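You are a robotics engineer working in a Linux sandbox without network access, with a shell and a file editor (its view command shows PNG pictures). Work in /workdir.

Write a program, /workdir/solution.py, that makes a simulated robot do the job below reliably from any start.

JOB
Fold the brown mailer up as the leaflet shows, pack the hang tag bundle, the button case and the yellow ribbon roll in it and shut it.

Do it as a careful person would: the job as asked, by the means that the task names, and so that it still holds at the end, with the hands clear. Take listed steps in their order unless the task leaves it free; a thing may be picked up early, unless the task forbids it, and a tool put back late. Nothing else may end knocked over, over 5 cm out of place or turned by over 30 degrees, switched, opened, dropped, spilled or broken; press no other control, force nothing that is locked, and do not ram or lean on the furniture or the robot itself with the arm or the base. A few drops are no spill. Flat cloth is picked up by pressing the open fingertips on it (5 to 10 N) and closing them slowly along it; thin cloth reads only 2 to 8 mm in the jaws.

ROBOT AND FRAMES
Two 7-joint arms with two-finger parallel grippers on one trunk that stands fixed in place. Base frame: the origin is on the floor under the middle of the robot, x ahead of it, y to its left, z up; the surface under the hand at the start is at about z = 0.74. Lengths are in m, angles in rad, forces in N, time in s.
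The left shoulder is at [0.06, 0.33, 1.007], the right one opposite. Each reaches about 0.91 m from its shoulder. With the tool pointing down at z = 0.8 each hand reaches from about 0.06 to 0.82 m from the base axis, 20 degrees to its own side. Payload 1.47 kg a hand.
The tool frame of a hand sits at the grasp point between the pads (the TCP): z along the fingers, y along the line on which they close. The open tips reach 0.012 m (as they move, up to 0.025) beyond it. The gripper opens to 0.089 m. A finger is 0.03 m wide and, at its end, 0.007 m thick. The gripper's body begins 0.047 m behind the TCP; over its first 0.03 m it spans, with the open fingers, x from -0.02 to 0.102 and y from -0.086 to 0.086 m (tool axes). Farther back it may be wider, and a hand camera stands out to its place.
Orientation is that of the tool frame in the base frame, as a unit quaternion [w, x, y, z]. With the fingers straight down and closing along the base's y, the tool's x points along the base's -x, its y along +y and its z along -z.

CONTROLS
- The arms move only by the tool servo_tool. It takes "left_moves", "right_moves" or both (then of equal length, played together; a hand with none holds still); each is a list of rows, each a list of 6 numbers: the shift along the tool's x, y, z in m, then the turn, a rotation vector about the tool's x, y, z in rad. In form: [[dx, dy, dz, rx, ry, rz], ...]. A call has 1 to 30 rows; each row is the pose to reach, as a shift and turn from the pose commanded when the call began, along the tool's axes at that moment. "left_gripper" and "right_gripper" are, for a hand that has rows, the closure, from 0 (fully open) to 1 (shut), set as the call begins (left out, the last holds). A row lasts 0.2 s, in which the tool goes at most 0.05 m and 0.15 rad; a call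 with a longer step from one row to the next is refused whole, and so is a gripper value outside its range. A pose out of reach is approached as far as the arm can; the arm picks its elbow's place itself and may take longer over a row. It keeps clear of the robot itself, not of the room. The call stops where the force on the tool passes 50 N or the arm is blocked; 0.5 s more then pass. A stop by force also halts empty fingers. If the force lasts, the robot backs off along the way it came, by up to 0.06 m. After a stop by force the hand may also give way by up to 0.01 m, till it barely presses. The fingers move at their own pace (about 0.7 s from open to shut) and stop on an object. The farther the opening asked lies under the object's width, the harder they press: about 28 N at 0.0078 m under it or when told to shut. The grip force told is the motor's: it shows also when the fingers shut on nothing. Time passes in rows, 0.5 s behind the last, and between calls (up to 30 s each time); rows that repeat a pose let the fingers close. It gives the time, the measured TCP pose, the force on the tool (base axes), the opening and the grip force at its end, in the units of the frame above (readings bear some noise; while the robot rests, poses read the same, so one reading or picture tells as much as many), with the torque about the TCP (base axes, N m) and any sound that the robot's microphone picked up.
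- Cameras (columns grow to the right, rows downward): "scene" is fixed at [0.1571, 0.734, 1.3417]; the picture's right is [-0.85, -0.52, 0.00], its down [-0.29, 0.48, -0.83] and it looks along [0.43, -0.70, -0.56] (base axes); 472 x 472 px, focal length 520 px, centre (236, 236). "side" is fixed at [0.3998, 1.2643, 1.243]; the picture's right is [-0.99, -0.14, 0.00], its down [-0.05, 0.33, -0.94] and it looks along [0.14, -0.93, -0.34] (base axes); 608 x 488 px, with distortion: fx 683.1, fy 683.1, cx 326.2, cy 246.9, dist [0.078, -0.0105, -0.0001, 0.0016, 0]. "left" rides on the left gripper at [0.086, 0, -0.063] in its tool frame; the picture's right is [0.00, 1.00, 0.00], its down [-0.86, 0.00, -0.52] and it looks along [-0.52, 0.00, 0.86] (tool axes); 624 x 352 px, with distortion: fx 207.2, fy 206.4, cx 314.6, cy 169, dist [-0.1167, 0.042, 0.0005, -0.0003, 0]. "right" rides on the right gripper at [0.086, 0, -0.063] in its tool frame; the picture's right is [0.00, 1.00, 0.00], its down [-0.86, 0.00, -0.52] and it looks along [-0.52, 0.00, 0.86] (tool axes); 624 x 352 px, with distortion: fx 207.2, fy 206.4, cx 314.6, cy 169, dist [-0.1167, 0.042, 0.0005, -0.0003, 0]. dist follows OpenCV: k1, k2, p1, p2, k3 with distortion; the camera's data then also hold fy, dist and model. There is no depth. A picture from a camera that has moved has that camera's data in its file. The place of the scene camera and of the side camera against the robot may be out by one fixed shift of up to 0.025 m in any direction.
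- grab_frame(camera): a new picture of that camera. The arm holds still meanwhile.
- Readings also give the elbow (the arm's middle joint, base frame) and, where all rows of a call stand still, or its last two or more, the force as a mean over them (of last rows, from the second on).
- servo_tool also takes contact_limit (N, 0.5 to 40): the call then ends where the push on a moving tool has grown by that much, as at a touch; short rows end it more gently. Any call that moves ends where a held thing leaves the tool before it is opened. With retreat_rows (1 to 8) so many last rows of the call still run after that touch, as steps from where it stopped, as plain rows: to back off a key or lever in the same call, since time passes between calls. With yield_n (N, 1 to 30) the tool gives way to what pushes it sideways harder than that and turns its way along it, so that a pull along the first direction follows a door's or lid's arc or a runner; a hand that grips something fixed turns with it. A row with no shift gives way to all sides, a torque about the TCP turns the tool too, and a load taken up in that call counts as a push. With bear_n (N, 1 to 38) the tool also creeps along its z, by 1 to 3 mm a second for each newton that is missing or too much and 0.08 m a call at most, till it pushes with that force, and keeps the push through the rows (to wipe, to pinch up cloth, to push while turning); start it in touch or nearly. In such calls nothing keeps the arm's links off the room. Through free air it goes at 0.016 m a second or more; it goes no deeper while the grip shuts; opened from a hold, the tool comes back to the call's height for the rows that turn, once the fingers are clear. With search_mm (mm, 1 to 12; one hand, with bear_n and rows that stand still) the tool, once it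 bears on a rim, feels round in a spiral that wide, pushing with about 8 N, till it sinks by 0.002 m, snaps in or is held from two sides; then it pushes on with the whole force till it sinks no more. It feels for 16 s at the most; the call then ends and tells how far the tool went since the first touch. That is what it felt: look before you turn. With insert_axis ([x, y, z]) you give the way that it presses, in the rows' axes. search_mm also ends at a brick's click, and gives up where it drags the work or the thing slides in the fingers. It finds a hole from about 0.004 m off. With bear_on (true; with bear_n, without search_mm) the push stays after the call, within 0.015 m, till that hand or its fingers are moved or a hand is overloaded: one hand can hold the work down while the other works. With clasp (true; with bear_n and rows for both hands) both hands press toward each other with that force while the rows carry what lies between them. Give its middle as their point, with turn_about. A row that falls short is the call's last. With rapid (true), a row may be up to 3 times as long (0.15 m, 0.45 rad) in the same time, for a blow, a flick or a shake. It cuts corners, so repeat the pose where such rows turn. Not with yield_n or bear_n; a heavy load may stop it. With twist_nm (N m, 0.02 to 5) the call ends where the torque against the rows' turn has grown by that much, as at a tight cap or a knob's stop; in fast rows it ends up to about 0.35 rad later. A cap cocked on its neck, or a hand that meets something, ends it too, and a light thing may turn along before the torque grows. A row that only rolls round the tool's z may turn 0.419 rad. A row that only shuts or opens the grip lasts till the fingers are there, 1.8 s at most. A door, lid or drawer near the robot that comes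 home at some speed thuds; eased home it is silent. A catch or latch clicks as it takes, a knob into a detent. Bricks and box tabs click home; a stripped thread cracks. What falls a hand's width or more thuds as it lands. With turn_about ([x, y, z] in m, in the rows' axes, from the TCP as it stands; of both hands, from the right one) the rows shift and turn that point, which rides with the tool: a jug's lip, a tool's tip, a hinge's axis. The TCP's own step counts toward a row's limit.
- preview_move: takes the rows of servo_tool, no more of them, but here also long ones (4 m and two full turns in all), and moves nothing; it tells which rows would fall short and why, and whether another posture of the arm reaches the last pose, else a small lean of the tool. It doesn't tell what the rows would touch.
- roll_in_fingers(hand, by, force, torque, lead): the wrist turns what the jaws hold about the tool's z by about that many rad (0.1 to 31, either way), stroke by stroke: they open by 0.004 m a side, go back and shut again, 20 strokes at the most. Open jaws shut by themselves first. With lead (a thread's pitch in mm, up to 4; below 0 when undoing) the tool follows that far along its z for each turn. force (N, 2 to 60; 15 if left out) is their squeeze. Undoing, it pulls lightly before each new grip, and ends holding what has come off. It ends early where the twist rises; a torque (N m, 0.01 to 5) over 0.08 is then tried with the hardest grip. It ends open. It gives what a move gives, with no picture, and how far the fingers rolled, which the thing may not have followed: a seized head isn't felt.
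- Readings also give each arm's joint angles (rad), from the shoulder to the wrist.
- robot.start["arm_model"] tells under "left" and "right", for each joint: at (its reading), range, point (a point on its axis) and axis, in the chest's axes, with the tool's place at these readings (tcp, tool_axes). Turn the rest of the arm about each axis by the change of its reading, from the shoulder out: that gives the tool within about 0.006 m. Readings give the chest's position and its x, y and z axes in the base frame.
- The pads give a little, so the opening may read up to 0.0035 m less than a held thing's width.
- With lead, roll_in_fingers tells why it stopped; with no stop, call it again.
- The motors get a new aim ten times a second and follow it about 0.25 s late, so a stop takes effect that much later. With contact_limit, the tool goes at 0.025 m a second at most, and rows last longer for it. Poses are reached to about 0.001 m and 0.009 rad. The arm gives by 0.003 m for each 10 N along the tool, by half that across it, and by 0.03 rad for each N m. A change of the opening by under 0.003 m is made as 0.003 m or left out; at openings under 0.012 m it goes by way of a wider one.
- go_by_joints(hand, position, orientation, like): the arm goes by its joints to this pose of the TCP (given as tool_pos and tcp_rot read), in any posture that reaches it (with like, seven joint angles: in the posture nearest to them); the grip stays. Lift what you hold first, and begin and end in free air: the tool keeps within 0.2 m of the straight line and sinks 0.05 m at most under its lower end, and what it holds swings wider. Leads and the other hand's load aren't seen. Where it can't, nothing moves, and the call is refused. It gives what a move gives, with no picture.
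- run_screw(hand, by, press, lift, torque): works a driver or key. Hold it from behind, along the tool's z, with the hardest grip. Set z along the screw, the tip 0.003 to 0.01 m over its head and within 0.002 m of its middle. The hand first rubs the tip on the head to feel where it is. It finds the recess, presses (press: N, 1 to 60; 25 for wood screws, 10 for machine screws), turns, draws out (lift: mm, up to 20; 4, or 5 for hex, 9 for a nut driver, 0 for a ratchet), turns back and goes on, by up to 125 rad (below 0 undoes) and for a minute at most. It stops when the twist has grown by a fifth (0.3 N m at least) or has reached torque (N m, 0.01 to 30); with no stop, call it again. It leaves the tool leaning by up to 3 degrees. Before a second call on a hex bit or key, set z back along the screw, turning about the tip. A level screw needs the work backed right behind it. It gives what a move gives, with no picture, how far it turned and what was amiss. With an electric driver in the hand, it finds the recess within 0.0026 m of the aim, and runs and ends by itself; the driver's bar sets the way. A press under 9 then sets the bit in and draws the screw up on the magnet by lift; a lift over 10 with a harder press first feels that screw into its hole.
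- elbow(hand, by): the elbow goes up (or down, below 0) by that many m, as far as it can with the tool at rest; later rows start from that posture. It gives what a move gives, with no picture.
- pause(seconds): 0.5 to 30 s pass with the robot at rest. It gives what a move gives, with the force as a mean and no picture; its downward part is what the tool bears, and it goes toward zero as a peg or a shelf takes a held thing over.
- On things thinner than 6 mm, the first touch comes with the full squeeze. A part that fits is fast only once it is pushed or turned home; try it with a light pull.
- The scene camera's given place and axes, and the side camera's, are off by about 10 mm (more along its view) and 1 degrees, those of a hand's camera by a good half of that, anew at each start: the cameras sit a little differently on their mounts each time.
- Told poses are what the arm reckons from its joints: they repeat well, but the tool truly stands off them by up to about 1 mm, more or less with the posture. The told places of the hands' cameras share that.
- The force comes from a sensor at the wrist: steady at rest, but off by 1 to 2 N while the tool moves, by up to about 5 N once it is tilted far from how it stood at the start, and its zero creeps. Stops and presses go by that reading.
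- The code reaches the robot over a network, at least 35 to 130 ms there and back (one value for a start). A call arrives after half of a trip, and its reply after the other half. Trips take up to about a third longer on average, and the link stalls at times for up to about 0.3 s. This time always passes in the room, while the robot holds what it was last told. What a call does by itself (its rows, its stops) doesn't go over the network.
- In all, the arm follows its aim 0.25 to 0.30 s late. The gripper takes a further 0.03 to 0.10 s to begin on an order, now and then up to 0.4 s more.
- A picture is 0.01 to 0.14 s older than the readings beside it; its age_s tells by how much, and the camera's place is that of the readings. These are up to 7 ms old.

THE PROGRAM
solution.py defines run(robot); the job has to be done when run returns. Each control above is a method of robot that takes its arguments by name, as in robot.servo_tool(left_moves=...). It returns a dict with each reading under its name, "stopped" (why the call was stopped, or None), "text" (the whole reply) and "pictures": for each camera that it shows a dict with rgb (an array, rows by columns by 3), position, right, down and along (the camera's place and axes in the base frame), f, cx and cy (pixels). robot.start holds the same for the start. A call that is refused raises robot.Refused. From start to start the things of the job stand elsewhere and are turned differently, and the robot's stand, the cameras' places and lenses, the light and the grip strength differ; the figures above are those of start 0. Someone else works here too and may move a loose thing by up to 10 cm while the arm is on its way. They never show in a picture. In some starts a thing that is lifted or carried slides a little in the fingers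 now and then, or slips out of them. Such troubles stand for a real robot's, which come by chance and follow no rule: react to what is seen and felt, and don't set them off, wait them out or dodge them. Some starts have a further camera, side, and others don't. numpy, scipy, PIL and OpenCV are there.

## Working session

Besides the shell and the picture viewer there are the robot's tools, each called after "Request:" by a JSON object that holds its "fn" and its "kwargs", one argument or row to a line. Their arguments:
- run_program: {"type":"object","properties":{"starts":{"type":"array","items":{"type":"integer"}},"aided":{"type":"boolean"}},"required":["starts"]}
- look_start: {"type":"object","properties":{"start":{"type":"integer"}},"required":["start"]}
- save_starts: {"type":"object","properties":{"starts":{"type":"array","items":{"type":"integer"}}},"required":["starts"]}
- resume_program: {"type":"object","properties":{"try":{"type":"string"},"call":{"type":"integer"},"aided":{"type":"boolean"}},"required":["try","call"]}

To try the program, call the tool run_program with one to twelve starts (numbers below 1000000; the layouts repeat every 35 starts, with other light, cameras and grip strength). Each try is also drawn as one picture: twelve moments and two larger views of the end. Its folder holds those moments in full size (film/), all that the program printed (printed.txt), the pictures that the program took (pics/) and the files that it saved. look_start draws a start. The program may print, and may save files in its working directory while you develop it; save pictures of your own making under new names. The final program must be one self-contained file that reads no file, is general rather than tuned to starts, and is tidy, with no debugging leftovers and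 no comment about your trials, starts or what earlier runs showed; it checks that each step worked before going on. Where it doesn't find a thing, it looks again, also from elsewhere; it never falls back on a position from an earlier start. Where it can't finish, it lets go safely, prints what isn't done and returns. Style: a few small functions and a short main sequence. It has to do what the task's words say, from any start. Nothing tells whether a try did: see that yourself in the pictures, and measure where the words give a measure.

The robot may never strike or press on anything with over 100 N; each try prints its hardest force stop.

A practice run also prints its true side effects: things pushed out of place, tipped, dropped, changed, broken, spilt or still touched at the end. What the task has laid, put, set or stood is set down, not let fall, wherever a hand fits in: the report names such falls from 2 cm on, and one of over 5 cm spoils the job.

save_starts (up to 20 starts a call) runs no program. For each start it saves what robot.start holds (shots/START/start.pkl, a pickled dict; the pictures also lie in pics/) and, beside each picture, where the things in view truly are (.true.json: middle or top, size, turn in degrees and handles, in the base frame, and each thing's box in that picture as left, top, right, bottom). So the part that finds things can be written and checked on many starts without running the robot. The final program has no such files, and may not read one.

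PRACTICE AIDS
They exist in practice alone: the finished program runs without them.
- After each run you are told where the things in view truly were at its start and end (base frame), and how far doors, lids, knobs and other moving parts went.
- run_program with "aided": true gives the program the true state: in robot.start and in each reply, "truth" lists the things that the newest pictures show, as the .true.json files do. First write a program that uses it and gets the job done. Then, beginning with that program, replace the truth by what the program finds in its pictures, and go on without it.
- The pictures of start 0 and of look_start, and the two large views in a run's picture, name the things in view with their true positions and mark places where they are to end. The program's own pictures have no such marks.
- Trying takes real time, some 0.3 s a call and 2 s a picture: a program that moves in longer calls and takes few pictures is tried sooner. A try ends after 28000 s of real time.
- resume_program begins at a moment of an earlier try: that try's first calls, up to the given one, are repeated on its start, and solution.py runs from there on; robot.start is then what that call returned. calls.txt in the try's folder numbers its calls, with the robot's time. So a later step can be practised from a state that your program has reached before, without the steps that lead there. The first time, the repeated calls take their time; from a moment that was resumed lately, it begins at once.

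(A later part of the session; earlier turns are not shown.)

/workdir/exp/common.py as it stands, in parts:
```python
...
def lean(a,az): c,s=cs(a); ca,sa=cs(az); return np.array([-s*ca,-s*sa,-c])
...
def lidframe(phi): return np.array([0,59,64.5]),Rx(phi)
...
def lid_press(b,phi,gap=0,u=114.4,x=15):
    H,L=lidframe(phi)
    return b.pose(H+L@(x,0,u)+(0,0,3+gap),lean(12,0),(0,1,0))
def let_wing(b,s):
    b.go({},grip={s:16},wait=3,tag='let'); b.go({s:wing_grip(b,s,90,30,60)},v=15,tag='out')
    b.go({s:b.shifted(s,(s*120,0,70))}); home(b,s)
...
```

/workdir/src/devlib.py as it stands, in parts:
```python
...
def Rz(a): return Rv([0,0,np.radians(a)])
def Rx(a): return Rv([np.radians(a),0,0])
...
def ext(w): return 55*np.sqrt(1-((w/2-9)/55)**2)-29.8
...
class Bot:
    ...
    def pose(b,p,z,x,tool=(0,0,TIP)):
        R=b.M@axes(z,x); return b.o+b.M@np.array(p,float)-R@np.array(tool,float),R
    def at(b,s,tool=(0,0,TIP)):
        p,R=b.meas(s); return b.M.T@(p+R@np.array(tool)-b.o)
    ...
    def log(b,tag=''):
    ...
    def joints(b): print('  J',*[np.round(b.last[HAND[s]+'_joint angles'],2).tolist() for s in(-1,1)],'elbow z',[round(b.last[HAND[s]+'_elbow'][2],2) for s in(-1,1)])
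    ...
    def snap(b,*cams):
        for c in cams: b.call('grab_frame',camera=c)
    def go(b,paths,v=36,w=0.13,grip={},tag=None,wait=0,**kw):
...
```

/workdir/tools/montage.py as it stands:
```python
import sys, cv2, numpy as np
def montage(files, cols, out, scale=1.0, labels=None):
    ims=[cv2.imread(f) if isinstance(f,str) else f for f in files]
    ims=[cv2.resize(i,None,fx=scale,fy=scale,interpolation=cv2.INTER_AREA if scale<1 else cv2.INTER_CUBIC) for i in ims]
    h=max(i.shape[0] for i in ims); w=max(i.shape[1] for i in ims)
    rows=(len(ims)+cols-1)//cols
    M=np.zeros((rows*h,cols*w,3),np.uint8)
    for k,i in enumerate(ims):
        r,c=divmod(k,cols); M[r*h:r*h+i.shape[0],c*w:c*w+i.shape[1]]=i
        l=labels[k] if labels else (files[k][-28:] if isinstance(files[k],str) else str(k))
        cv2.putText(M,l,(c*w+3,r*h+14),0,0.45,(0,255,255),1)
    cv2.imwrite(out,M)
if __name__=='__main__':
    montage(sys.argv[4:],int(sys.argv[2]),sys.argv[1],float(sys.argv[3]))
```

```bash
cd /workdir && ls && cat src/devlib.py && cat exp/s3.py && cat tools/mk.sh tools/last.sh
```

```text
exp
pics
runs
shots
solution.py
src
start0
tools
view
import numpy as np
from scipy.spatial.transform import Rotation as Rot
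np.set_printoptions(suppress=True,precision=1,linewidth=200)
HAND={1:'right',-1:'left'}
DOWN=np.diag([-1.,1,-1])
def unit(v):
    v=np.asarray(v,float); return v/np.linalg.norm(v)
def q2R(q): return Rot.from_quat([q[1],q[2],q[3],q[0]]).as_matrix()
def Rv(v): return Rot.from_rotvec(v).as_matrix()
def Rz(a): return Rv([0,0,np.radians(a)])
def Rx(a): return Rv([np.radians(a),0,0])
def Ry(a): return Rv([0,np.radians(a),0])
def axes(z,x):
    z=unit(z); x=unit(np.asarray(x,float)-z*np.dot(x,z)); return np.stack([x,np.cross(z,x),z],1)
def cs(a): return np.cos(np.radians(a)),np.sin(np.radians(a))
def ext(w): return 55*np.sqrt(1-((w/2-9)/55)**2)-29.8
TIP=ext(0)
def closure(w):
    return float(np.clip(np.interp(w,[0,45,89],[1,0.5,0]),0,1))
def split(s,R):
    ax=np.cross([0,0,-1],R[:,2]); n=np.linalg.norm(ax); sw=ax/max(n,1e-9)*np.arctan2(n,-R[2,2])
    T=Rv(-sw)@R@DOWN; lo=-5.4 if s>0 else -0.7
    return np.array([sw[0],sw[1],(np.arctan2(T[1,0],T[0,0])-lo)%(2*np.pi)+lo])
def roomy(s,p,R):
    d=p-247*R[:,2]-(60,-330*s,1007); room=240**2-d[1]**2-d[2]**2
    return (p+(max(0,np.sqrt(room)-d[0]),0,0) if room>0 else p),R
def join(a): return Rv([a[0],a[1],0])@Rv([0,0,a[2]])@DOWN
SH={'front wall':'F','back wall':'B','left front ear':'eLF','right front ear':'eRF','left back ear':'eLB','right back ear':'eRB','left outer wall':'Lo','left wall top':'Lt','left inner wall':'Li','right outer wall':'Ro','right wall top':'Rt','right inner wall':'Ri','lid':'lid','tuck flap':'tuck','left lid wing':'wL','right lid wing':'wR'}
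REC=[]
class Bot:
    n=0; tabs=True
    def __init__(b,robot):
        b.r=robot; b.last=robot.start; b.T={}
        b.cmd={s:b.meas(s) for s in HAND}; b.note(robot.start); b.sync()
    def note(b,r):
        t=r.get('truth',[]); t=t['things'] if isinstance(t,dict) else t
        b.fresh={x['name']:x for x in t}; b.T.update(b.fresh)
    def meas(b,s): return np.array(b.last[HAND[s]+'_tool_pos'])*1e3,q2R(b.last[HAND[s]+'_tcp_rot'])
    def sync(b):
        m=b.T.get('brown mailer')
        if not m: return
        yaw=m['yaw']; P=[b.fresh.get(f'brown mailer {k} outer wall') for k in('left','right')]
        if all(P): d=np.array(P[1]['pivot'])-P[0]['pivot']; yaw=np.degrees(np.arctan2(d[1],d[0]))
        b.o=np.array(m['centre'][:2]+[0.74])*1e3; b.M=Rz(yaw); print('  frame',b.o[:2],round(yaw,1))
    def pose(b,p,z,x,tool=(0,0,TIP)):
        R=b.M@axes(z,x); return b.o+b.M@np.array(p,float)-R@np.array(tool,float),R
    def at(b,s,tool=(0,0,TIP)):
        p,R=b.meas(s); return b.M.T@(p+R@np.array(tool)-b.o)
    def shifted(b,s,d): return b.cmd[s][0]+b.M@np.array(d,float),b.cmd[s][1]
    def force(b,s): return b.M.T@b.last[HAND[s]+'_wrist_force']
    def width(b,s): return b.last[HAND[s]+'_gripper_width']*1e3
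    def log(b,tag=''):
        T=b.fresh; a=' '.join(f"{SH[n[13:]]}{t['now']:.0f}" for n,t in sorted(T.items()) if 'now' in t and abs(t['now'])>1.5 and (SH[n[13:]] in('lid','tuck','wL','wR') or abs(t['now']-90)>1.5) and (b.tabs or SH[n[13:]][0] not in 'LR'))
        m=T.get('brown mailer')
        ms=f"m{np.round(b.M.T@(np.array(m['centre'])*1e3-b.o)).astype(int)}y{m['yaw']:.0f}t{m['tilt']}" if m else ''
        for k in('left','right'):
            A=[T.get(f'brown mailer {k} {n}') for n in('outer wall','wall top','inner wall')]
            if all(A) and A[2]['now']>60 and b.tabs:
                c=np.radians(np.cumsum([t['now'] for t in A])); a+=f" tab{k[0]}({93.3+np.cos(c)@(63,6.7,63.8):.1f},{1.5+np.sin(c)@(63,6.7,63.8):.1f})"
        ex=[l for l in b.last['text'].split('\n') if any(w in l for w in('reach','sound','stop','click','clear','short','thud'))]
        print(f"#{b.n} {tag}|",' '.join(f"{HAND[s][0]}{np.round(b.at(s)).astype(int)}F{b.force(s)}w{b.width(s):.0f}" for s in(-1,1)),ms,a,*[e[:60] if e.startswith("stopped") else e[:260] for e in ex])
    def joints(b): print('  J',*[np.round(b.last[HAND[s]+'_joint angles'],2).tolist() for s in(-1,1)],'elbow z',[round(b.last[HAND[s]+'_elbow'][2],2) for s in(-1,1)])
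    def call(b,name,**k):
        r=getattr(b.r,name)(**k); b.n+=1; b.note(r)
        REC.append((name,k,{x:v for x,v in r.items() if x not in('pictures','arm_model')}))
        if name!='grab_frame': b.last={**b.last,**r}
        return r
    def snap(b,*cams):
        for c in cams: b.call('grab_frame',camera=c)
    def go(b,paths,v=36,w=0.13,grip={},tag=None,wait=0,**kw):
        P={s:(p if isinstance(p,list) else [p]) for s,p in paths.items()}
        for s in grip: P.setdefault(s,[b.cmd[s]])
        n=max(map(len,P.values())); rows={s:[] for s in P}; cur=dict(b.cmd)
        for i in range(n):
            new={s:P[s][min(i,len(P[s])-1)] for s in P}
            A={s:(split(s,cur[s][1]),split(s,new[s][1])) for s in P}
            k=int(max(max(np.linalg.norm(new[s][0]-cur[s][0])/v,(np.linalg.norm((A[s][1]-A[s][0])[:2])+abs((A[s][1]-A[s][0])[2]))/w) for s in P))+1
            for s in P: rows[s]+=[(cur[s][0]+(new[s][0]-cur[s][0])*j/k,join(A[s][0]+(A[s][1]-A[s][0])*j/k)) for j in range(1,k+1)]
            cur.update(new)
        for s in P: rows[s]=[roomy(s,*r) for r in rows[s][:-1]]+[rows[s][-1]]*(wait+1)
        for s in P: rows[s]=[b.cmd[s]]+rows[s]
        i=1
        while i<len(rows[s]):
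            if any(np.linalg.norm(rows[t][i][0]-rows[t][i-1][0])>49.5 for t in P):
                for t in P: (p,R),(q,Q)=rows[t][i-1:i+1]; rows[t].insert(i,((p+q)/2,R@Rv(Rot.from_matrix(R.T@Q).as_rotvec()/2)))
            else: i+=1
        for s in P: rows[s]=rows[s][1:]
        N=len(rows[s]); i=0
        while i<N:
            j=min(N,i+30)
            while any(np.linalg.norm(Rot.from_matrix(b.cmd[s][1].T@r[1]).as_rotvec())>2.5 for s in P for r in rows[s][i:j]): j-=1
            a=dict(kw)
            for s in P:
                p,R=b.cmd[s]
                a[HAND[s]+'_moves']=[[*map(float,R.T@(q-p)/1e3),*map(float,Rot.from_matrix(R.T@Q).as_rotvec())] for q,Q in rows[s][i:j]]
            for s,g in grip.items(): a[HAND[s]+'_gripper']=closure(g)
            r=b.call('servo_tool',**a)
            if r['stopped'] and 'left the tool' in r['stopped']:
                for s in P: b.cmd[s]=b.meas(s)
                k=min(range(i,j),key=lambda k:sum(np.linalg.norm(rows[s][k][0]-b.cmd[s][0]) for s in P))
                return b.go({s:rows[s][k:] for s in P},v=49,w=0.145,tag=tag,**kw)
            i=j
            bad=r['stopped'] or 'out of reach' in r['text']
            for s in P: b.cmd[s]=b.meas(s) if bad or 'bear_n' in kw else rows[s][j-1]
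            if bad: break
        if tag is not None or (bad and 'contact_limit' not in kw) or 'sound' in r['text']: b.log(tag or '')
        if bad and 'contact_limit' not in kw: b.joints(); raise SystemExit_(tag)
        return not bad
class SystemExit_(Exception): pass
D=(0,0,-1)
def run(robot):
    b=Bot(robot)
    try: main(b)
    except (SystemExit_,AssertionError) as e: print('ABORT',e); b.snap('side','scene')
    finally:
        import pickle; pickle.dump([('start',{},{x:v for x,v in robot.start.items() if x!='pictures'})]+REC,open('rec.pkl','wb'))
def main(b):
    b.tabs=False; b.o=np.array([506,2,740.]); b.M=Rz(-90)
    lower_lid(b); shut(b)
#!/bin/bash
cat /workdir/src/devlib.py "$@" > /workdir/solution.py
#!/bin/bash
# montage of the pictures of the last run: cols scale [filter]
cd /workdir; d=runs/$(ls runs | tail -1); python3 tools/montage.py view/a.png $1 $2 $(ls $d/pics/*.png | grep -v /000_ | grep -E "${3:-.}")
```

```bash
cd /workdir && cat exp/common.py
```

```text
def ang(b,name): return b.T['brown mailer '+name]['now']
def lean(a,az): c,s=cs(a); ca,sa=cs(az); return np.array([-s*ca,-s*sa,-c])
def hd(az): return (*cs(az),0)
def fing(b,p,ln,az,cam,tool=(0,0,TIP)): return b.pose(p,lean(ln,az),hd(cam),tool)
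def front_pose(b,X,th,ln,push=0):
    c,s=cs(th); u=np.array([0,-c,s]); v=np.array([0,s,c]); cl,sl=cs(ln); Z=np.array([0,sl,-cl]); f=np.array([0,cl,sl])
    H=np.array([X,-59+push,1.5])
    if th<90-ln: p=H+63*u-1.5*v+14*Z-6.3*f
    else: p=H+49*u-(1.5+5*abs(f@v))*v
    return b.pose(p,Z,(-1,0,0))
def hook(b,th,rho,X,ln,az,gap=0,edge=-77):
    c,s=cs(th); u=np.array([0,c,s]); v=np.array([0,-s,c]); Z=lean(ln,az); R=axes(Z,hd(az-90))
    d=np.clip((X-edge)/max(Z[0],0.1),0,35)
    pts=np.array([(x,y*(5+k/12),-k) for x in(-15,15) for y in(-1,1) for k in(0,d)])@R.T
    return b.pose(np.array([X,59,1.5])+rho*u-(1.5+gap+(pts@v).max())*v,Z,R[:,0])
def wall_grip(b,s,X,th,r=28,up=0,w=0):
    c,si=cs(th); u=np.array([0,-c,si])
    return b.pose(np.array([X,-59,1.5+up])+r*u,-u,(s,0,0))
def yaw(b): return np.degrees(np.arctan2(b.M[1,0],b.M[0,0]))
def cage(b,goal,gyaw,k=1):
    y0=yaw(b); dy=(gyaw-y0+180)%360-180; G=np.array([*goal,740.])
    def P(s,t,z,out=0):
        M=Rz(y0+dy*t); return b.o+(G-b.o)*t+M@(s*(151+out),s*k*(77+out),z+TIP),M@axes(D,(0,-1,0))
    b.go({s:P(s,0,12,8) for s in HAND},grip={-1:0,1:0})
    b.go({s:P(s,0,0,8) for s in HAND},v=4,tag='down')
    b.go({s:P(s,0,0) for s in HAND},v=3,tag='in')
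    b.go({s:[P(s,t,0) for t in np.linspace(0,1,6)[1:]] for s in HAND},v=10,tag='drag')
    b.go({s:[P(s,1,1,4),P(s,1,30,4)] for s in HAND}); b.snap('left'); b.sync()
def stage0(b):
    b.go({s:(b.cmd[s][0]-(0,0,150),DOWN) for s in HAND},grip={-1:0,1:0})
    cage(b,(287+97,50),-65)
    b.go({s:b.shifted(s,(0,0,70)) for s in HAND})
def hold_pose(b,s,z): return b.pose((s*190,0,z),lean(15,90-90*s),(s,0,0),(15,0,ext(70)))
def hold(b,s):
    b.go({s:hold_pose(b,s,12)},v=25,grip={s:70}); b.go({s:hold_pose(b,s,-6.5)},v=4,tag='hold')
def press_back(b,X,z): return fing(b,(X,18,z),24,90,180)
def stage1(b):
    X=-30
    b.go({-1:press_back(b,X,40),1:front_pose(b,X,60,25,-70)},grip={-1:0,1:0}); b.joints()
    b.go({-1:press_back(b,X,10)})
    b.go({-1:press_back(b,X,-2.5)},v=4,tag='hold')
    b.go({1:[front_pose(b,X,20,25,-14),front_pose(b,X,0,25,-12)]},v=20)
    b.go({1:front_pose(b,X,0,25,1)},v=4,tag='edge')
    b.go({1:[front_pose(b,X,t,25,1) for t in(5,10,15)]},v=4,tag='15')
    b.go({1:[front_pose(b,X,t,l,2) for t,l in((20,28),(25,32),(30,36),(35,40),(40,45),(50,45),(60,45),(70,45),(80,45),(90,45),(100,45))]},v=6,wait=10,tag='100'); b.joints()
    b.go({1:[front_pose(b,X,t,45) for t in range(90,59,-10)]+[front_pose(b,X,60,45,-25)]},v=12,tag='back')
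    b.go({1:b.shifted(1,(20,0,50)),-1:b.shifted(-1,(0,0,60))},tag='clear'); b.sync()
def stage2(b):
    F=ang(b,'front wall')
    def press(th,r=34): c,s=cs(th); return fing(b,(30,-59-r*c+6.5*s,2+r*s),0,0,0)
    b.go({1:fing(b,(30,-70,90),0,0,0),-1:hook(b,30,200,-190,55,190)}); b.joints()
    b.go({1:press(F+10),-1:hook(b,26,195,-165,55,190)},v=20)
    b.go({1:[press(t) for t in np.linspace(F,0,5)]},v=6,tag='see-saw')
    b.go({-1:hook(b,26,195,-48,55,190)},v=20,tag='in'); b.joints()
    b.go({1:[press(20),press(40),fing(b,(30,-70,90),0,0,0)]},v=8,tag='let')
    b.go({1:fing(b,(20,-5,60),18,-45,0)},v=20)
    b.go({1:fing(b,(20,-5,10),18,-45,0)},v=10)
    b.go({1:fing(b,(20,-5,-1.5),18,-45,0)},v=4,tag='hold')
    b.go({-1:[lid_pose(b,t) for t in range(32,97,8)]},v=18,wait=10,tag='96')
    b.go({-1:[lid_pose(b,t) for t in range(88,23,-8)]},v=25,tag='24')
    b.go({-1:b.shifted(-1,(-120,0,0)),1:b.shifted(1,(0,0,80))},tag='clear'); b.sync()
def lid_pose(b,t,X=-48): return hook(b,t,198,X,np.interp(t,(26,80,120,150),(55,50,35,25)),np.interp(t,(26,80,120,150),(190,175,135,120)))
def stage3(b):
    X=-30
    b.go({-1:b.shifted(-1,(0,0,100)),1:front_pose(b,X,60,45,-50)})
    b.go({-1:press_back(b,X,100)}); b.go({-1:press_back(b,X,10)})
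    b.go({-1:press_back(b,X,-2.5),1:front_pose(b,X,30,45,-10)},v=5,tag='hold')
    b.go({1:[front_pose(b,X,t,45,2) for t in range(30,141,10)]+[front_pose(b,X,149,45,2)]},v=6,wait=40,tag='149'); b.joints()
    b.go({1:[front_pose(b,X,t,45) for t in range(140,69,-10)]+[front_pose(b,X,70,45,-25)]},v=12,tag='back')
    b.go({1:b.shifted(1,(20,0,70)),-1:b.shifted(-1,(0,0,100))},tag='clear'); b.sync()
def stage4(b):
    p,R=lid_pose(b,28,-165)
    b.go({-1:(p+(0,0,90),R),1:hold_pose(b,1,110)},grip={1:70}); b.go({-1:(p,R)}); hold(b,1)
    b.go({-1:lid_pose(b,28)},v=20,tag='in')
    b.go({-1:[lid_pose(b,t) for t in range(32,153,8)]},v=18,wait=40,tag='152'); b.joints()
    b.go({-1:[lid_pose(b,t) for t in range(144,71,-8)]},v=25,tag='72'); b.snap('side')
    b.go({-1:b.shifted(-1,(-110,0,0)),1:b.shifted(1,(0,0,40))},tag='clear'); b.sync()
def shift_box(b,goal,gyaw,s=1):
    b.go({s:wall_grip(b,s,0,90,90)},grip={s:40}); b.go({s:wall_grip(b,s,0,90,30)},v=15)
    b.go({},grip={s:0},wait=4,tag='grip')
    b.o=np.array([*goal,740.]); b.M=Rz(gyaw)
    b.go({s:wall_grip(b,s,0,90,30,1)},v=15,w=0.08,tag='moved')
    b.go({},grip={s:40},wait=3); b.go({s:wall_grip(b,s,0,90,90)}); b.sync()
def ear_pose(b,s,k,phi,gap=0,r=38,z=6,back=0):
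    c,si=cs(phi); e=np.array([s*c,-k*si,0]); n=np.array([s*si,k*c,0])
    az=np.interp(phi,(0,45,90,150),(15,0,-20,-50) if k>0 else (-30,-25,-20,-15)); Z=lean(np.interp(phi,(0,90,150),(45,42,36)),az)*(s,1,1); x=np.array(hd(az+90))*(s,1,1)
    R=axes(Z,x); pts=np.array([(i*15,j*5,0) for i in(-1,1) for j in(-1,1)])@R.T
    wt=np.exp(-(pts@n)/2); c=wt@pts/wt.sum()
    p=np.array([s*90,k*60,0])+(r-c@e)*e+(1.5+gap-(pts@n).min())*n; p[2]=z-pts[:,2].min()
    return b.pose(p-back*R[:,2],Z,x)
def ear(b,s,k,top,dwell=30):
    b.go({s:ear_pose(b,s,k,-15,12,back=75)},grip={s:0}); b.go({s:ear_pose(b,s,k,-15,12)},v=20)
    b.go({s:[ear_pose(b,s,k,t) for t in np.linspace(-5,90,8)]},v=10,tag='90')
    b.go({s:[ear_pose(b,s,k,t) for t in np.linspace(100,top,6)]},v=8,wait=dwell,tag=str(top)); b.joints()
    b.go({s:[ear_pose(b,s,k,t) for t in np.linspace(top,75,6)]},v=12)
    b.go({s:ear_pose(b,s,k,75,back=90)},tag='out')
def home(b,*sides):
    H={s:(np.array([420,-280.*s,980]),Rz(180)@DOWN) for s in sides}
    b.go(H)
    for s in sides:
        p,R=H[s]; b.call('go_by_joints',hand=HAND[s],position=list(p/1e3),orientation=list(np.roll(Rot.from_matrix(R).as_quat(),1)),like=[0.14,-0.37,0,2.37,0,1.14,0.14])
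def stage5(b):
    b.go({1:b.shifted(1,(20,0,80))}); home(b,1,-1)
    shift_box(b,(490,0),-90); home(b,1)
    for s in(1,-1):
        b.go({-s:hold_pose(b,-s,100),s:ear_pose(b,s,1,-15,12,back=120)},grip={-s:70,s:0}); hold(b,-s)
        for k in(1,-1): ear(b,s,k,150 if k>0 else 144)
        b.go({-s:b.shifted(-s,(0,0,100)),s:b.shifted(s,(s*60,0,30))},tag='done'); b.sync(); home(b,1,-1)
def front_grip(b,s,up=0,roll=0,back=0):
    R=Ry(s*roll); Z=lean(25,90-90*s)
    return b.pose(R@(np.array([s*52,-59,34])-back*Z)+(0,0,up),R@Z,(s,0,0))
def roll_pose(b,s,A,L,w,y=-28,g=35):
    c,si=cs(L)
    return b.pose((s*(A[0]-c*w/2),y,A[1]+si*w/2),Ry(s*L)@lean(g,-90),(0,1,0),(-15,0,ext(w)))
def roll_side(b,s,first):
    def arc(beta,r=112): c,si=cs(beta); return roll_pose(b,s,(93.3+r*c+3.4,1.5+r*si-5),55,0)
    b.go({-s:front_grip(b,-s,back=70),s:roll_pose(b,s,(260,70),55,0)},grip={-s:40,s:0})
    b.go({-s:front_grip(b,-s),s:roll_pose(b,s,(250,22),55,0)},v=15); b.go({},grip={-s:0},wait=4,tag='grip')
    b.go({-s:front_grip(b,-s,35,8)},v=8,tag='lift'); b.joints()
    b.go({s:roll_pose(b,s,(203,22),55,0)},v=10,tag='under')
    b.go({-s:front_grip(b,-s),s:arc(23)},v=8,tag='down')
    b.go({s:[arc(t) for t in range(30,91,10)]},v=12,tag='90')
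    b.go({s:arc(88,100)},v=12)
    b.go({s:roll_pose(b,s,(131,54),55,48)},grip={s:48},v=20,wait=2,tag='open')
    b.go({s:roll_pose(b,s,(100,52),55,48)},v=6,tag='in')
    b.go({s:[roll_pose(b,s,(x,z),L,48) for x,L,z in((98.5,40,51),(97.5,27,50))]},v=6,w=0.07,tag='27')
    if first: upright(b,s)
    roll_end(b,s,first)
def upright(b,s):
    b.go({},grip={-s:30},wait=3,tag='let'); b.go({-s:front_grip(b,-s,back=70)})
    b.go({-s:[lid_pose(b,110,-200),lid_pose(b,68,-200),lid_pose(b,68)]},grip={-s:0},tag='behind')
    b.go({-s:[lid_pose(b,t) for t in(80,90,98)]},v=10,tag='upright')
def roll_end(b,s,first):
    b.go({s:[roll_pose(b,s,(96.5,z),L,48) for L,z in((14,49),(0,47))]},v=6,w=0.07,tag='0')
    b.go({s:roll_pose(b,s,(96,25),0,48,-22,28)},v=5,tag='25')
    for w,z in((38,19),(30,14),(24,11),(17,11),(10,11)):
        b.go({s:roll_pose(b,s,(96,z),0,w,-22,28)},grip={s:w},v=10,wait=2,tag='w%d'%w)
    b.go({},grip={s:24},wait=4)
    if first: b.go({-s:[lid_pose(b,75),lid_pose(b,75,-200)]})
    b.go({s:b.shifted(s,(0,-30,70))})
    press_top(b,s)
def press_top(b,s):
    P=lambda z,y=-4: b.pose((s*90,y,z),lean(25,-90),(0,1,0),(-15,0,TIP))
    b.go({s:P(80)},grip={s:0},wait=2)
    b.go({s:P(70)})
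    for z in (60,58,56,54,52): b.go({s:P(z)},v=3,wait=2,tag='z%d'%z)
    b.go({s:P(90)},tag='up')
def poke(b,P,n,Z,x,gap=0):
    """fingertip against a face through P with outward normal n"""
    R=axes(Z,x); pts=np.array([(i*15,j*5.5,0) for i in(-1,1) for j in(-1,1)])@R.T
    wt=np.exp(-(pts@n)/2); c=wt@pts/wt.sum(); c=c-n*(c@n)
    return b.pose(np.array(P)-c+(1.5+gap-(pts@n).min())*n,Z,x)
def tuck_pose(b,t,gap=0,r=42):
    c,s=cs(t); e=np.array([0,-s,c]); n=np.array([0,c,s])
    Z=Rx(np.interp(t,(0,60,120,180),(-3,5,15,20)))@lean(12,0)
    return poke(b,np.array([20,59,179])+r*e,n,Z,(0,1,0),gap)
def wing_hold(b,s,back=0):
    Z=lean(50,90-90*s); return b.pose(np.array([s*103,59,128])-back*Z,Z,(0,0,1))
def item_pose(p,az,z,w):
    R=axes(lean(10,az),hd(az)); return np.array([p[0],p[1],740+z+2.6])-R@(0,0,ext(w)),R
def pack(b,name,w,level):
    t=b.T[name]; c=np.array(t['centre'])*1e3; s=1 if c[1]<b.o[1] else -1
    az=s*((s*t['yaw']-20)%180+20) if 'ribbon' not in name else s*150
    b.go({s:item_pose(c,az,120,w)},grip={s:w+28}); b.joints()
    b.go({s:item_pose(c,az,2.5,w)},v=20); b.go({},grip={s:w-7},wait=3,tag='grip')
    b.go({s:item_pose(c,az,110,w)},wait=3,tag='lift'); print(b.last[HAND[s]+'_grasp_force'])
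    g=b.o+b.M@(0,2,0); ga=yaw(b)-90
    b.go({s:[item_pose(g+b.M@(s*60,-40,0),ga,110,w),item_pose(g+b.M@(0,-8,0),ga,75,w),item_pose(g,ga,level+10,w)]},v=25,tag='over'); b.joints()
    b.go({s:item_pose(g,ga,level+2,w)},v=5,tag='set'); b.go({},grip={s:w+12},wait=3)
    b.go({s:[item_pose(g+b.M@(0,-8,0),ga,75,w),item_pose(g+b.M@(s*60,-40,0),ga,120,w),item_pose(g+b.M@(s*220,-60,0),s*120,140,w)]},tag='away')
    print(name,np.round(b.M.T@(np.array(b.T[name]['centre'])*1e3-b.o),1),b.T[name]['tilt'])
def lidframe(phi): return np.array([0,59,64.5]),Rx(phi)
def tuck_grip(b,s,t,phi=0,back=0,r=32):
    H,L=lidframe(phi); T=L@Rx(t)
    Z=T@lean(70,90-90*s)
    return b.pose(H+L@(s*52,0,114.4)+T@(0,0,r)-back*Z,Z,T@(0,0,-1))
def wing_grip(b,s,th,phi=0,back=0,inc=45):
    H,L=lidframe(phi); e=np.array([s*cs(th)[0],-cs(th)[1],0]); c,si=cs(inc); Z=-e*c-np.array([0,0,si])
    return b.pose(H+L@(np.array([s*82,0,66])+22*e-back*Z),L@Z,L@(0,0,1))
def fold_tuck(b,top=125):
    b.go({1:tuck_grip(b,1,0,7,90),-1:front_grip(b,-1,back=80)},grip={1:50,-1:26}); b.go({1:tuck_grip(b,1,0,7),-1:front_grip(b,-1)},v=20); b.go({},grip={1:0,-1:0},wait=4,tag='grip')
    for T in((0,20,40,60),(80,100),(110,top)): b.go({1:[tuck_grip(b,1,t) for t in T]},v=10,tag=str(T[-1]))
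    b.go({},grip={1:0},wait=28,tag='dwell'); b.snap('side')
    b.go({1:[tuck_grip(b,1,t) for t in np.linspace(top,72,4)]},v=10); b.go({},grip={1:24,-1:24},wait=3,tag='let')
    b.go({1:tuck_grip(b,1,72,0,110),-1:front_grip(b,-1,back=90)},tag='out'); b.go({-1:b.shifted(-1,(-100,0,30))})
def posture(b,s,pose,like):
    p,R=pose; b.call('go_by_joints',hand=HAND[s],position=list(p/1e3),orientation=list(np.roll(Rot.from_matrix(R).as_quat(),1)),like=like); b.cmd[s]=pose
def fold_wings(b):
    W=lambda *a: {s:wing_grip(b,s,*a) for s in HAND}
    b.go({s:b.shifted(s,(s*70,0,30)) for s in HAND},grip={1:50,-1:50})
    b.go(W(0,3,150))
    for s in HAND: posture(b,s,wing_grip(b,s,0,3,150),[1.88,-1.6,-1.24,1.97,-0.9,1.3,-0.86])
    b.joints(); b.go(W(0,3),v=20); b.go({},grip={1:0,-1:0},wait=4,tag='grip'); b.joints()
    for T in((15,30,45),(60,75,85,93)): b.go({s:[wing_grip(b,s,t,3) for t in T] for s in HAND},v=10,tag=str(T[-1]))
    b.joints(); b.snap('side')
    for T in((10,20),(30,)): b.go({s:[wing_grip(b,s,93,p) for p in T] for s in HAND},v=8,tag='tilt'); b.joints()
    lower_lid(b)
def lid_press(b,phi,gap=0,u=114.4,x=15):
    H,L=lidframe(phi)
    return b.pose(H+L@(x,0,u)+(0,0,3+gap),lean(12,0),(0,1,0))
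def let_wing(b,s):
    b.go({},grip={s:16},wait=3,tag='let'); b.go({s:wing_grip(b,s,90,30,60)},v=15,tag='out')
    b.go({s:b.shifted(s,(s*120,0,70))}); home(b,s)
def lower_lid(b):
    let_wing(b,1)
    b.go({1:[b.pose((150,60,240),lean(15,0),(0,1,0)),lid_press(b,30,30)]},grip={1:0}); b.go({1:lid_press(b,30,-1)},v=8,tag='on')
    let_wing(b,-1)
    assert ang(b,'lid')>22
    b.go({1:[lid_press(b,p) for p in range(35,76,10)]},v=8,wait=25,tag='75')
    b.go({1:[lid_press(b,p) for p in range(65,34,-10)]+[lid_press(b,35,30)]},v=10,tag='up')
def backstop(b,gap,up=0): return b.pose((0,60.5+gap,25+up),Rx(-8)@lean(15,180),(0,1,0),(-15,0,ext(70)))
def tuck_push(b,phi,t,gap=0,r=33):
    H,L=lidframe(phi); T=L@Rx(t)
    return poke(b,H+L@(10,0,114.4)+T@(0,0,r),T@(0,1,0),lean(50,-80),(-1,0,0),gap)
def shut(b):
    b.go({1:b.shifted(1,(100,-100,30))})
    b.go({-1:backstop(b,15,130),1:tuck_push(b,44,64,50)},grip={-1:70}); b.joints()
    b.go({-1:backstop(b,15),1:tuck_push(b,44,64,15)},v=20); b.go({-1:backstop(b,0.5),1:tuck_push(b,44,64)},v=5,tag='at')
    for p,t in((46,80),(49,95),(54,110),(59,112),(64,111),(68,108)): b.go({1:tuck_push(b,p,t)},v=5,tag=f'{p} {t}')
    b.snap('side')
    b.go({1:tuck_push(b,68,108,25)},v=6,tag='off')
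    b.go({1:b.shifted(1,(0,0,70))}); b.go({1:lid_press(b,65,30,100)}); b.log()
    for p in(70,80,86,90,92): b.go({1:lid_press(b,p,0,100)},v=6,tag=str(p))
    b.go({1:lid_press(b,90,40,100),-1:backstop(b,15,60)},v=15,wait=15,tag='done'); b.snap('side')
```

```bash
cd /workdir && cat > exp/s3.py <<'EOF'
def cradle(b,phi,t,ln,w=43,r=33,up=0,x=5):
    H,L=lidframe(phi); T=L@Rx(t)
    return b.pose(H+L@(x,0,114.4)+T@(0,1.5,r)+(0,0,up),lean(ln,-90),(1,0,0),(0,w/2,ext(w)))
def backstop(b,gap,up=0): return b.pose((0,60.5+gap,30+up),Rx(-12)@lean(30,180),(0,1,0),(-15,0,ext(70)))
def main(b):
    b.tabs=False; b.o=np.array([506,2,740.]); b.M=Rz(-90)
    let_wing(b,1)
    b.go({1:[cradle(b,30,64,0,up=60,x=130),cradle(b,30,64,0,up=40)]},grip={1:43}); b.go({1:cradle(b,30,74,0)},v=8,tag='on'); b.joints()
    print(b.at(1,(0,21.5,ext(43))))
    let_wing(b,-1)
    b.go({-1:[backstop(b,50,130),backstop(b,15)]},grip={-1:70}); b.go({-1:backstop(b,0.5)},v=5,tag='at'); b.joints(); b.snap('side')
    for p,t,l in((35,85,0),(38,98,0),(40,110,0),(50,112,10),(58,112,18),(64,111,24),(69,106,28)): b.go({1:cradle(b,p,t,l)},v=5,tag=f'{p} {t}')
    b.snap('side','right')
    b.go({1:cradle(b,69,106,28,up=60)},grip={1:60},v=8,tag='off')
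    b.go({1:lid_press(b,65,30,100)},grip={1:0}); b.log()
    for p in(70,80,86,90,92): b.go({1:lid_press(b,p,0,100)},v=6,tag=str(p))
    b.go({1:lid_press(b,90,40,100),-1:backstop(b,15,60)},v=15,wait=15,tag='done'); b.snap('side')
EOF
tools/mk.sh exp/common.py exp/s3.py; sed -n 280,292p runs/044_start33/calls.txt | cut -c1-150
```

```text
280 580.4 s servo_tool
281 584.1 s go_by_joints
282 587.2 s go_by_joints
283 589.5 s servo_tool
284 591.5 s servo_tool
285 594.5 s servo_tool
286 597.7 s servo_tool
287 597.8 s grab_frame
288 600.2 s servo_tool
289 601.4 s servo_tool
290 601.5 s grab_frame
291 603.1 s servo_tool
292 604.7 s servo_tool
```

Request:
{"fn": "resume_program", "kwargs": {
  "try": "044_start33",
  "call": 289,
  "aided": true
}}

```text
start 33: the program ran to its end; ended at 663 s after 33 calls; force stops 0; side effects: none; picture: runs/047_start33/film.png
truly, at the start (base frame, m): brown mailer middle [0.428, -0.004, 0.741], turned -92.0 degrees; hang tag bundle middle [0.49, -0.325, 0.748], turned -37.0 degrees; brown mailer inside top [0.432, -0.005, 0.743], turned -92.0 degrees; button case middle [0.498, 0.416, 0.748], turned 152.0 degrees; yellow ribbon roll middle [0.59, -0.217, 0.748], turned -40.0 degrees; brown mailer left wall top middle [0.434, 0.155, 0.741], turned to 0.0 degrees (shut 90.0, open 0.0); brown mailer left outer wall middle [0.433, 0.12, 0.741], turned to -0.0 degrees (shut 90.0, open 0.0); brown mailer left inner wall middle [0.435, 0.19, 0.741], turned to 0.0 degrees (shut 90.0, open 0.0); brown mailer left back ear middle [0.521, 0.108, 0.741], turned to 0.0 degrees (shut 90.0, open 0.0); brown mailer left front ear middle [0.343, 0.115, 0.741], turned to -0.0 degrees (shut 90.0, open 0.0); brown mailer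 right inner wall middle [0.42, -0.198, 0.741], turned to 0.0 degrees (shut 90.0, open 0.0); brown mailer right wall top middle [0.421, -0.164, 0.741], turned to 0.0 degrees (shut 90.0, open 0.0); brown mailer back wall middle [0.518, -0.008, 0.741], turned to -0.0 degrees (shut 90.0, open 0.0); brown mailer right outer wall middle [0.423, -0.129, 0.741], turned to -0.0 degrees (shut 90.0, open 0.0); brown mailer front wall middle [0.337, -0.001, 0.741], turned to 0.0 degrees (shut 90.0, open 0.0); brown mailer left lid wing middle [0.612, 0.094, 0.741], turned to 0.0 degrees (shut 90.0, open 0.0)
truly, at the end (base frame, m): brown mailer middle [0.506, 0.002, 0.741], turned -89.0 degrees; brown mailer back wall middle [0.564, 0.003, 0.773], turned to 91.2 degrees (shut 90.0, open 0.0); brown mailer lid middle [0.506, 0.002, 0.804], turned to 89.5 degrees (shut 90.0, open 0.0); brown mailer tuck flap middle [0.449, 0.0, 0.775], turned to 90.1 degrees (shut 90.0, open 0.0); brown mailer front wall middle [0.446, 0.0, 0.773], turned to 89.2 degrees (shut 90.0, open 0.0); brown mailer right wall top middle [0.508, -0.089, 0.805], turned to 84.7 degrees (shut 90.0, open 0.0); brown mailer right lid wing middle [0.507, -0.081, 0.78], turned to 89.0 degrees (shut 90.0, open 0.0); brown mailer right front ear middle [0.474, -0.089, 0.772], turned to 89.6 degrees (shut 90.0, open 0.0); brown mailer right inner wall middle [0.508, -0.085, 0.774], turned to 94.6 degrees (shut 90.0, open 0.0); brown mailer right outer wall middle [0.508, -0.092, 0.773], turned to 89.6 degrees (shut 90.0, open 0.0); brown mailer left wall top middle [0.504, 0.092, 0.805], turned to 82.7 degrees (shut 90.0, open 0.0); brown mailer left lid wing middle [0.504, 0.084, 0.78], turned to 89.0 degrees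 (shut 90.0, open 0.0); brown mailer left inner wall middle [0.504, 0.088, 0.774], turned to 96.6 degrees (shut 90.0, open 0.0); brown mailer left outer wall middle [0.504, 0.095, 0.773], turned to 89.6 degrees (shut 90.0, open 0.0); mailer leaflet middle [0.924, -0.096, 0.873], turned -95.0 degrees
truly, parts that move: brown mailer left wall top turns from 90 (shut) to 0 (open) degrees: 0 at the start, 0 to 82.7 on the way, 82.7 at the end; brown mailer left outer wall turns from 90 (shut) to 0 (open) degrees: -0 at the start, -0 to 89.6 on the way, 89.6 at the end; brown mailer left inner wall turns from 90 (shut) to 0 (open) degrees: 0 at the start, 0 to 96.6 on the way, 96.6 at the end; brown mailer left back ear turns from 90 (shut) to 0 (open) degrees: 0 at the start, 0 to 0 on the way, 0 at the end; brown mailer left front ear turns from 90 (shut) to 0 (open) degrees: -0 at the start, -0 to 89.5 on the way, 89.5 at the end; brown mailer right inner wall turns from 90 (shut) to 0 (open) degrees: 0 at the start, 0 to 94.6 on the way, 94.6 at the end; brown mailer right wall top turns from 90 (shut) to 0 (open) degrees: 0 at the start, 0 to 84.8 on the way, 84.7 at the end; brown mailer back wall turns from 90 (shut) to 0 (open) degrees: -0 at the start, -0 to 91.2 on the way, 91.2 at the end
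2  2]y-90t0 wL93 lid28 wR84 tuck64
#7 on| l[-82   7 111]F[-1.5  0.5 -0.7]w3 r[  5  -9 160]F[ 2.3 -2.1  7.3]w44 m[-1  3  1]y-89t0 wL92 lid29 wR84 tuck66
  J [2.55, -1.05, -1.8, 2.65, -2.61, 1.79, 2.26] [0.3, 0.31, 0.39, 1.8, -0.13, 1.06, 2.3] elbow z [1.14, 1.27]
[  4.7 -30.1 160.9]
#8 let| l[-82   7 111]F[-2.5  1.9 -5.4]w16 r[  5  -8 160]F[ 2.3 -1.4  7.2]w44 m[-1  3  1]y-89t0 wL85 lid28 wR84 tuck66
#9 out| l[-81 -51 125]F[-0.7  0.  -0.5]w16 r[  5  -9 157]F[ 0.1 -0.1  0.9]w43 m[-2 -4  1]y-85t0 wL83 lid25 wR83 tuck82
#14 at| l[ 4 75 23]F[-0.3  0.  -0.4]w69 r[  5  -9 157]F[-0.3  0.3  0.8]w43 m[-1 -5  1]y-85t0 wL82 lid24 wR82 tuck84
  J [0.23, 0.73, 0.19, 1.62, 0.58, 0.87, -0.07] [0.3, 0.31, 0.38, 1.81, -0.13, 1.05, 2.31] elbow z [1.19, 1.27]
#16 35 85| l[ 4 75 23]F[-0.3  0.  -0.4]w69 r[  5 -13 145]F[ 0.6 -0.   4.4]w43 m[-1 -5  1]y-85t0 wL85 lid29 wR84 tuck92
#17 38 98| l[ 4 75 23]F[-0.4  0.  -0.4]w69 r[  4 -14 134]F[ 0.6 -1.1  4.4]w43 m[-1 -5  1]y-85t0 wL86 lid33 wR86 tuck102
#18 40 110| l[ 4 75 23]F[-0.3  0.  -0.4]w69 r[  4 -12 127]F[-0.2 -1.5  4.8]w42 m[-1 -5  1]y-85t0 wL87 lid35 wR87 tuck114
#19 50 112| l[ 4 75 23]F[-0.2  0.  -0.5]w69 r[  4 -20 111]F[-1.2  0.2  2. ]w43 m[-2 -4  1]y-85t0 wL88 lid45 wR88 tuck118
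#20 58 112| l[ 4 75 23]F[-0.3  0.  -0.5]w69 r[  4 -25 101]F[ 0.6 -1.5  3.1]w43 m[-1 -3  1]y-86t0 wL88 lid53 wR88 tuck117
#21 64 111| l[ 4 75 23]F[-0.3  0.  -0.4]w69 r[  4 -28  91]F[ 0.1 -0.4  1.4]w43 m[-1 -2  2]y-87t0 wL88 lid60 wR88 tuck116
#22 69 106| l[ 4 75 23]F[-0.3  0.1 -0.4]w69 r[  5 -33  83]F[-0.2 -0.2  0.7]w43 m[ 0 -2  1]y-88t0 wL88 lid67 wR88 tuck111
#25 off| l[ 4 75 23]F[-0.4  0.  -0.4]w69 r[  5 -33 142]F[ 0.9 -1.  -1. ]w60 m[ 0 -1  1]y-89t0 wL88 lid66 wR88 tuck104
#26 | l[ 4 75 23]F[-0.3  0.  -0.5]w69 r[ 14 -32 140]F[-0.2  0.4 -0.2]w0 m[ 0 -1  1]y-89t0 wL88 lid66 wR88 tuck104
#27 70| l[ 4 75 23]F[-0.4  0.  -0.5]w69 r[ 14 -35 103]F[-0.6 -0.8  2.6]w0 m[0 0 1]y-89t0 wL89 lid70 wR89 tuck103
#28 80| l[ 4 75 23]F[-0.5  0.  -0.5]w69 r[ 15 -39  85]F[-0.7  1.5  1.8]w0 m[0 0 2]y-89t0 wL89 lid79 wR89 tuck99
#29 86| l[ 4 75 23]F[-0.4  0.  -0.5]w69 r[ 15 -41  75]F[-1.2  1.3  1.9]w0 m[0 0 1]y-89t0 wL89 lid84 wR89 tuck95
#30 90| l[ 4 75 23]F[-0.4 -0.1 -0.5]w69 r[ 15 -41  68]F[-0.6  0.3  2.3]w0 m[0 0 1]y-89t0 wL89 lid88 wR89 tuck92
#31 92| l[ 4 75 23]F[-0.4  0.  -0.6]w69 r[ 15 -41  65]F[-0.4  0.   2.6]w0 m[0 0 1]y-89t0 wL89 lid90 wR89 tuck90
#32 done| l[ 4 89 83]F[-0.5 -0.2 -0.5]w69 r[ 15 -41 107]F[-0.4  0.3 -0.2]w0 m[0 0 1]y-89t0 wL89 lid90 wR89 tuck90
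```

```bash
cd /workdir && tools/last.sh 2 1 && ls runs/047_start33/pics
```

```text
368_side.json
368_side.png
376_side.json
376_side.png
377_right.json
377_right.png
386_side.json
386_side.png
```

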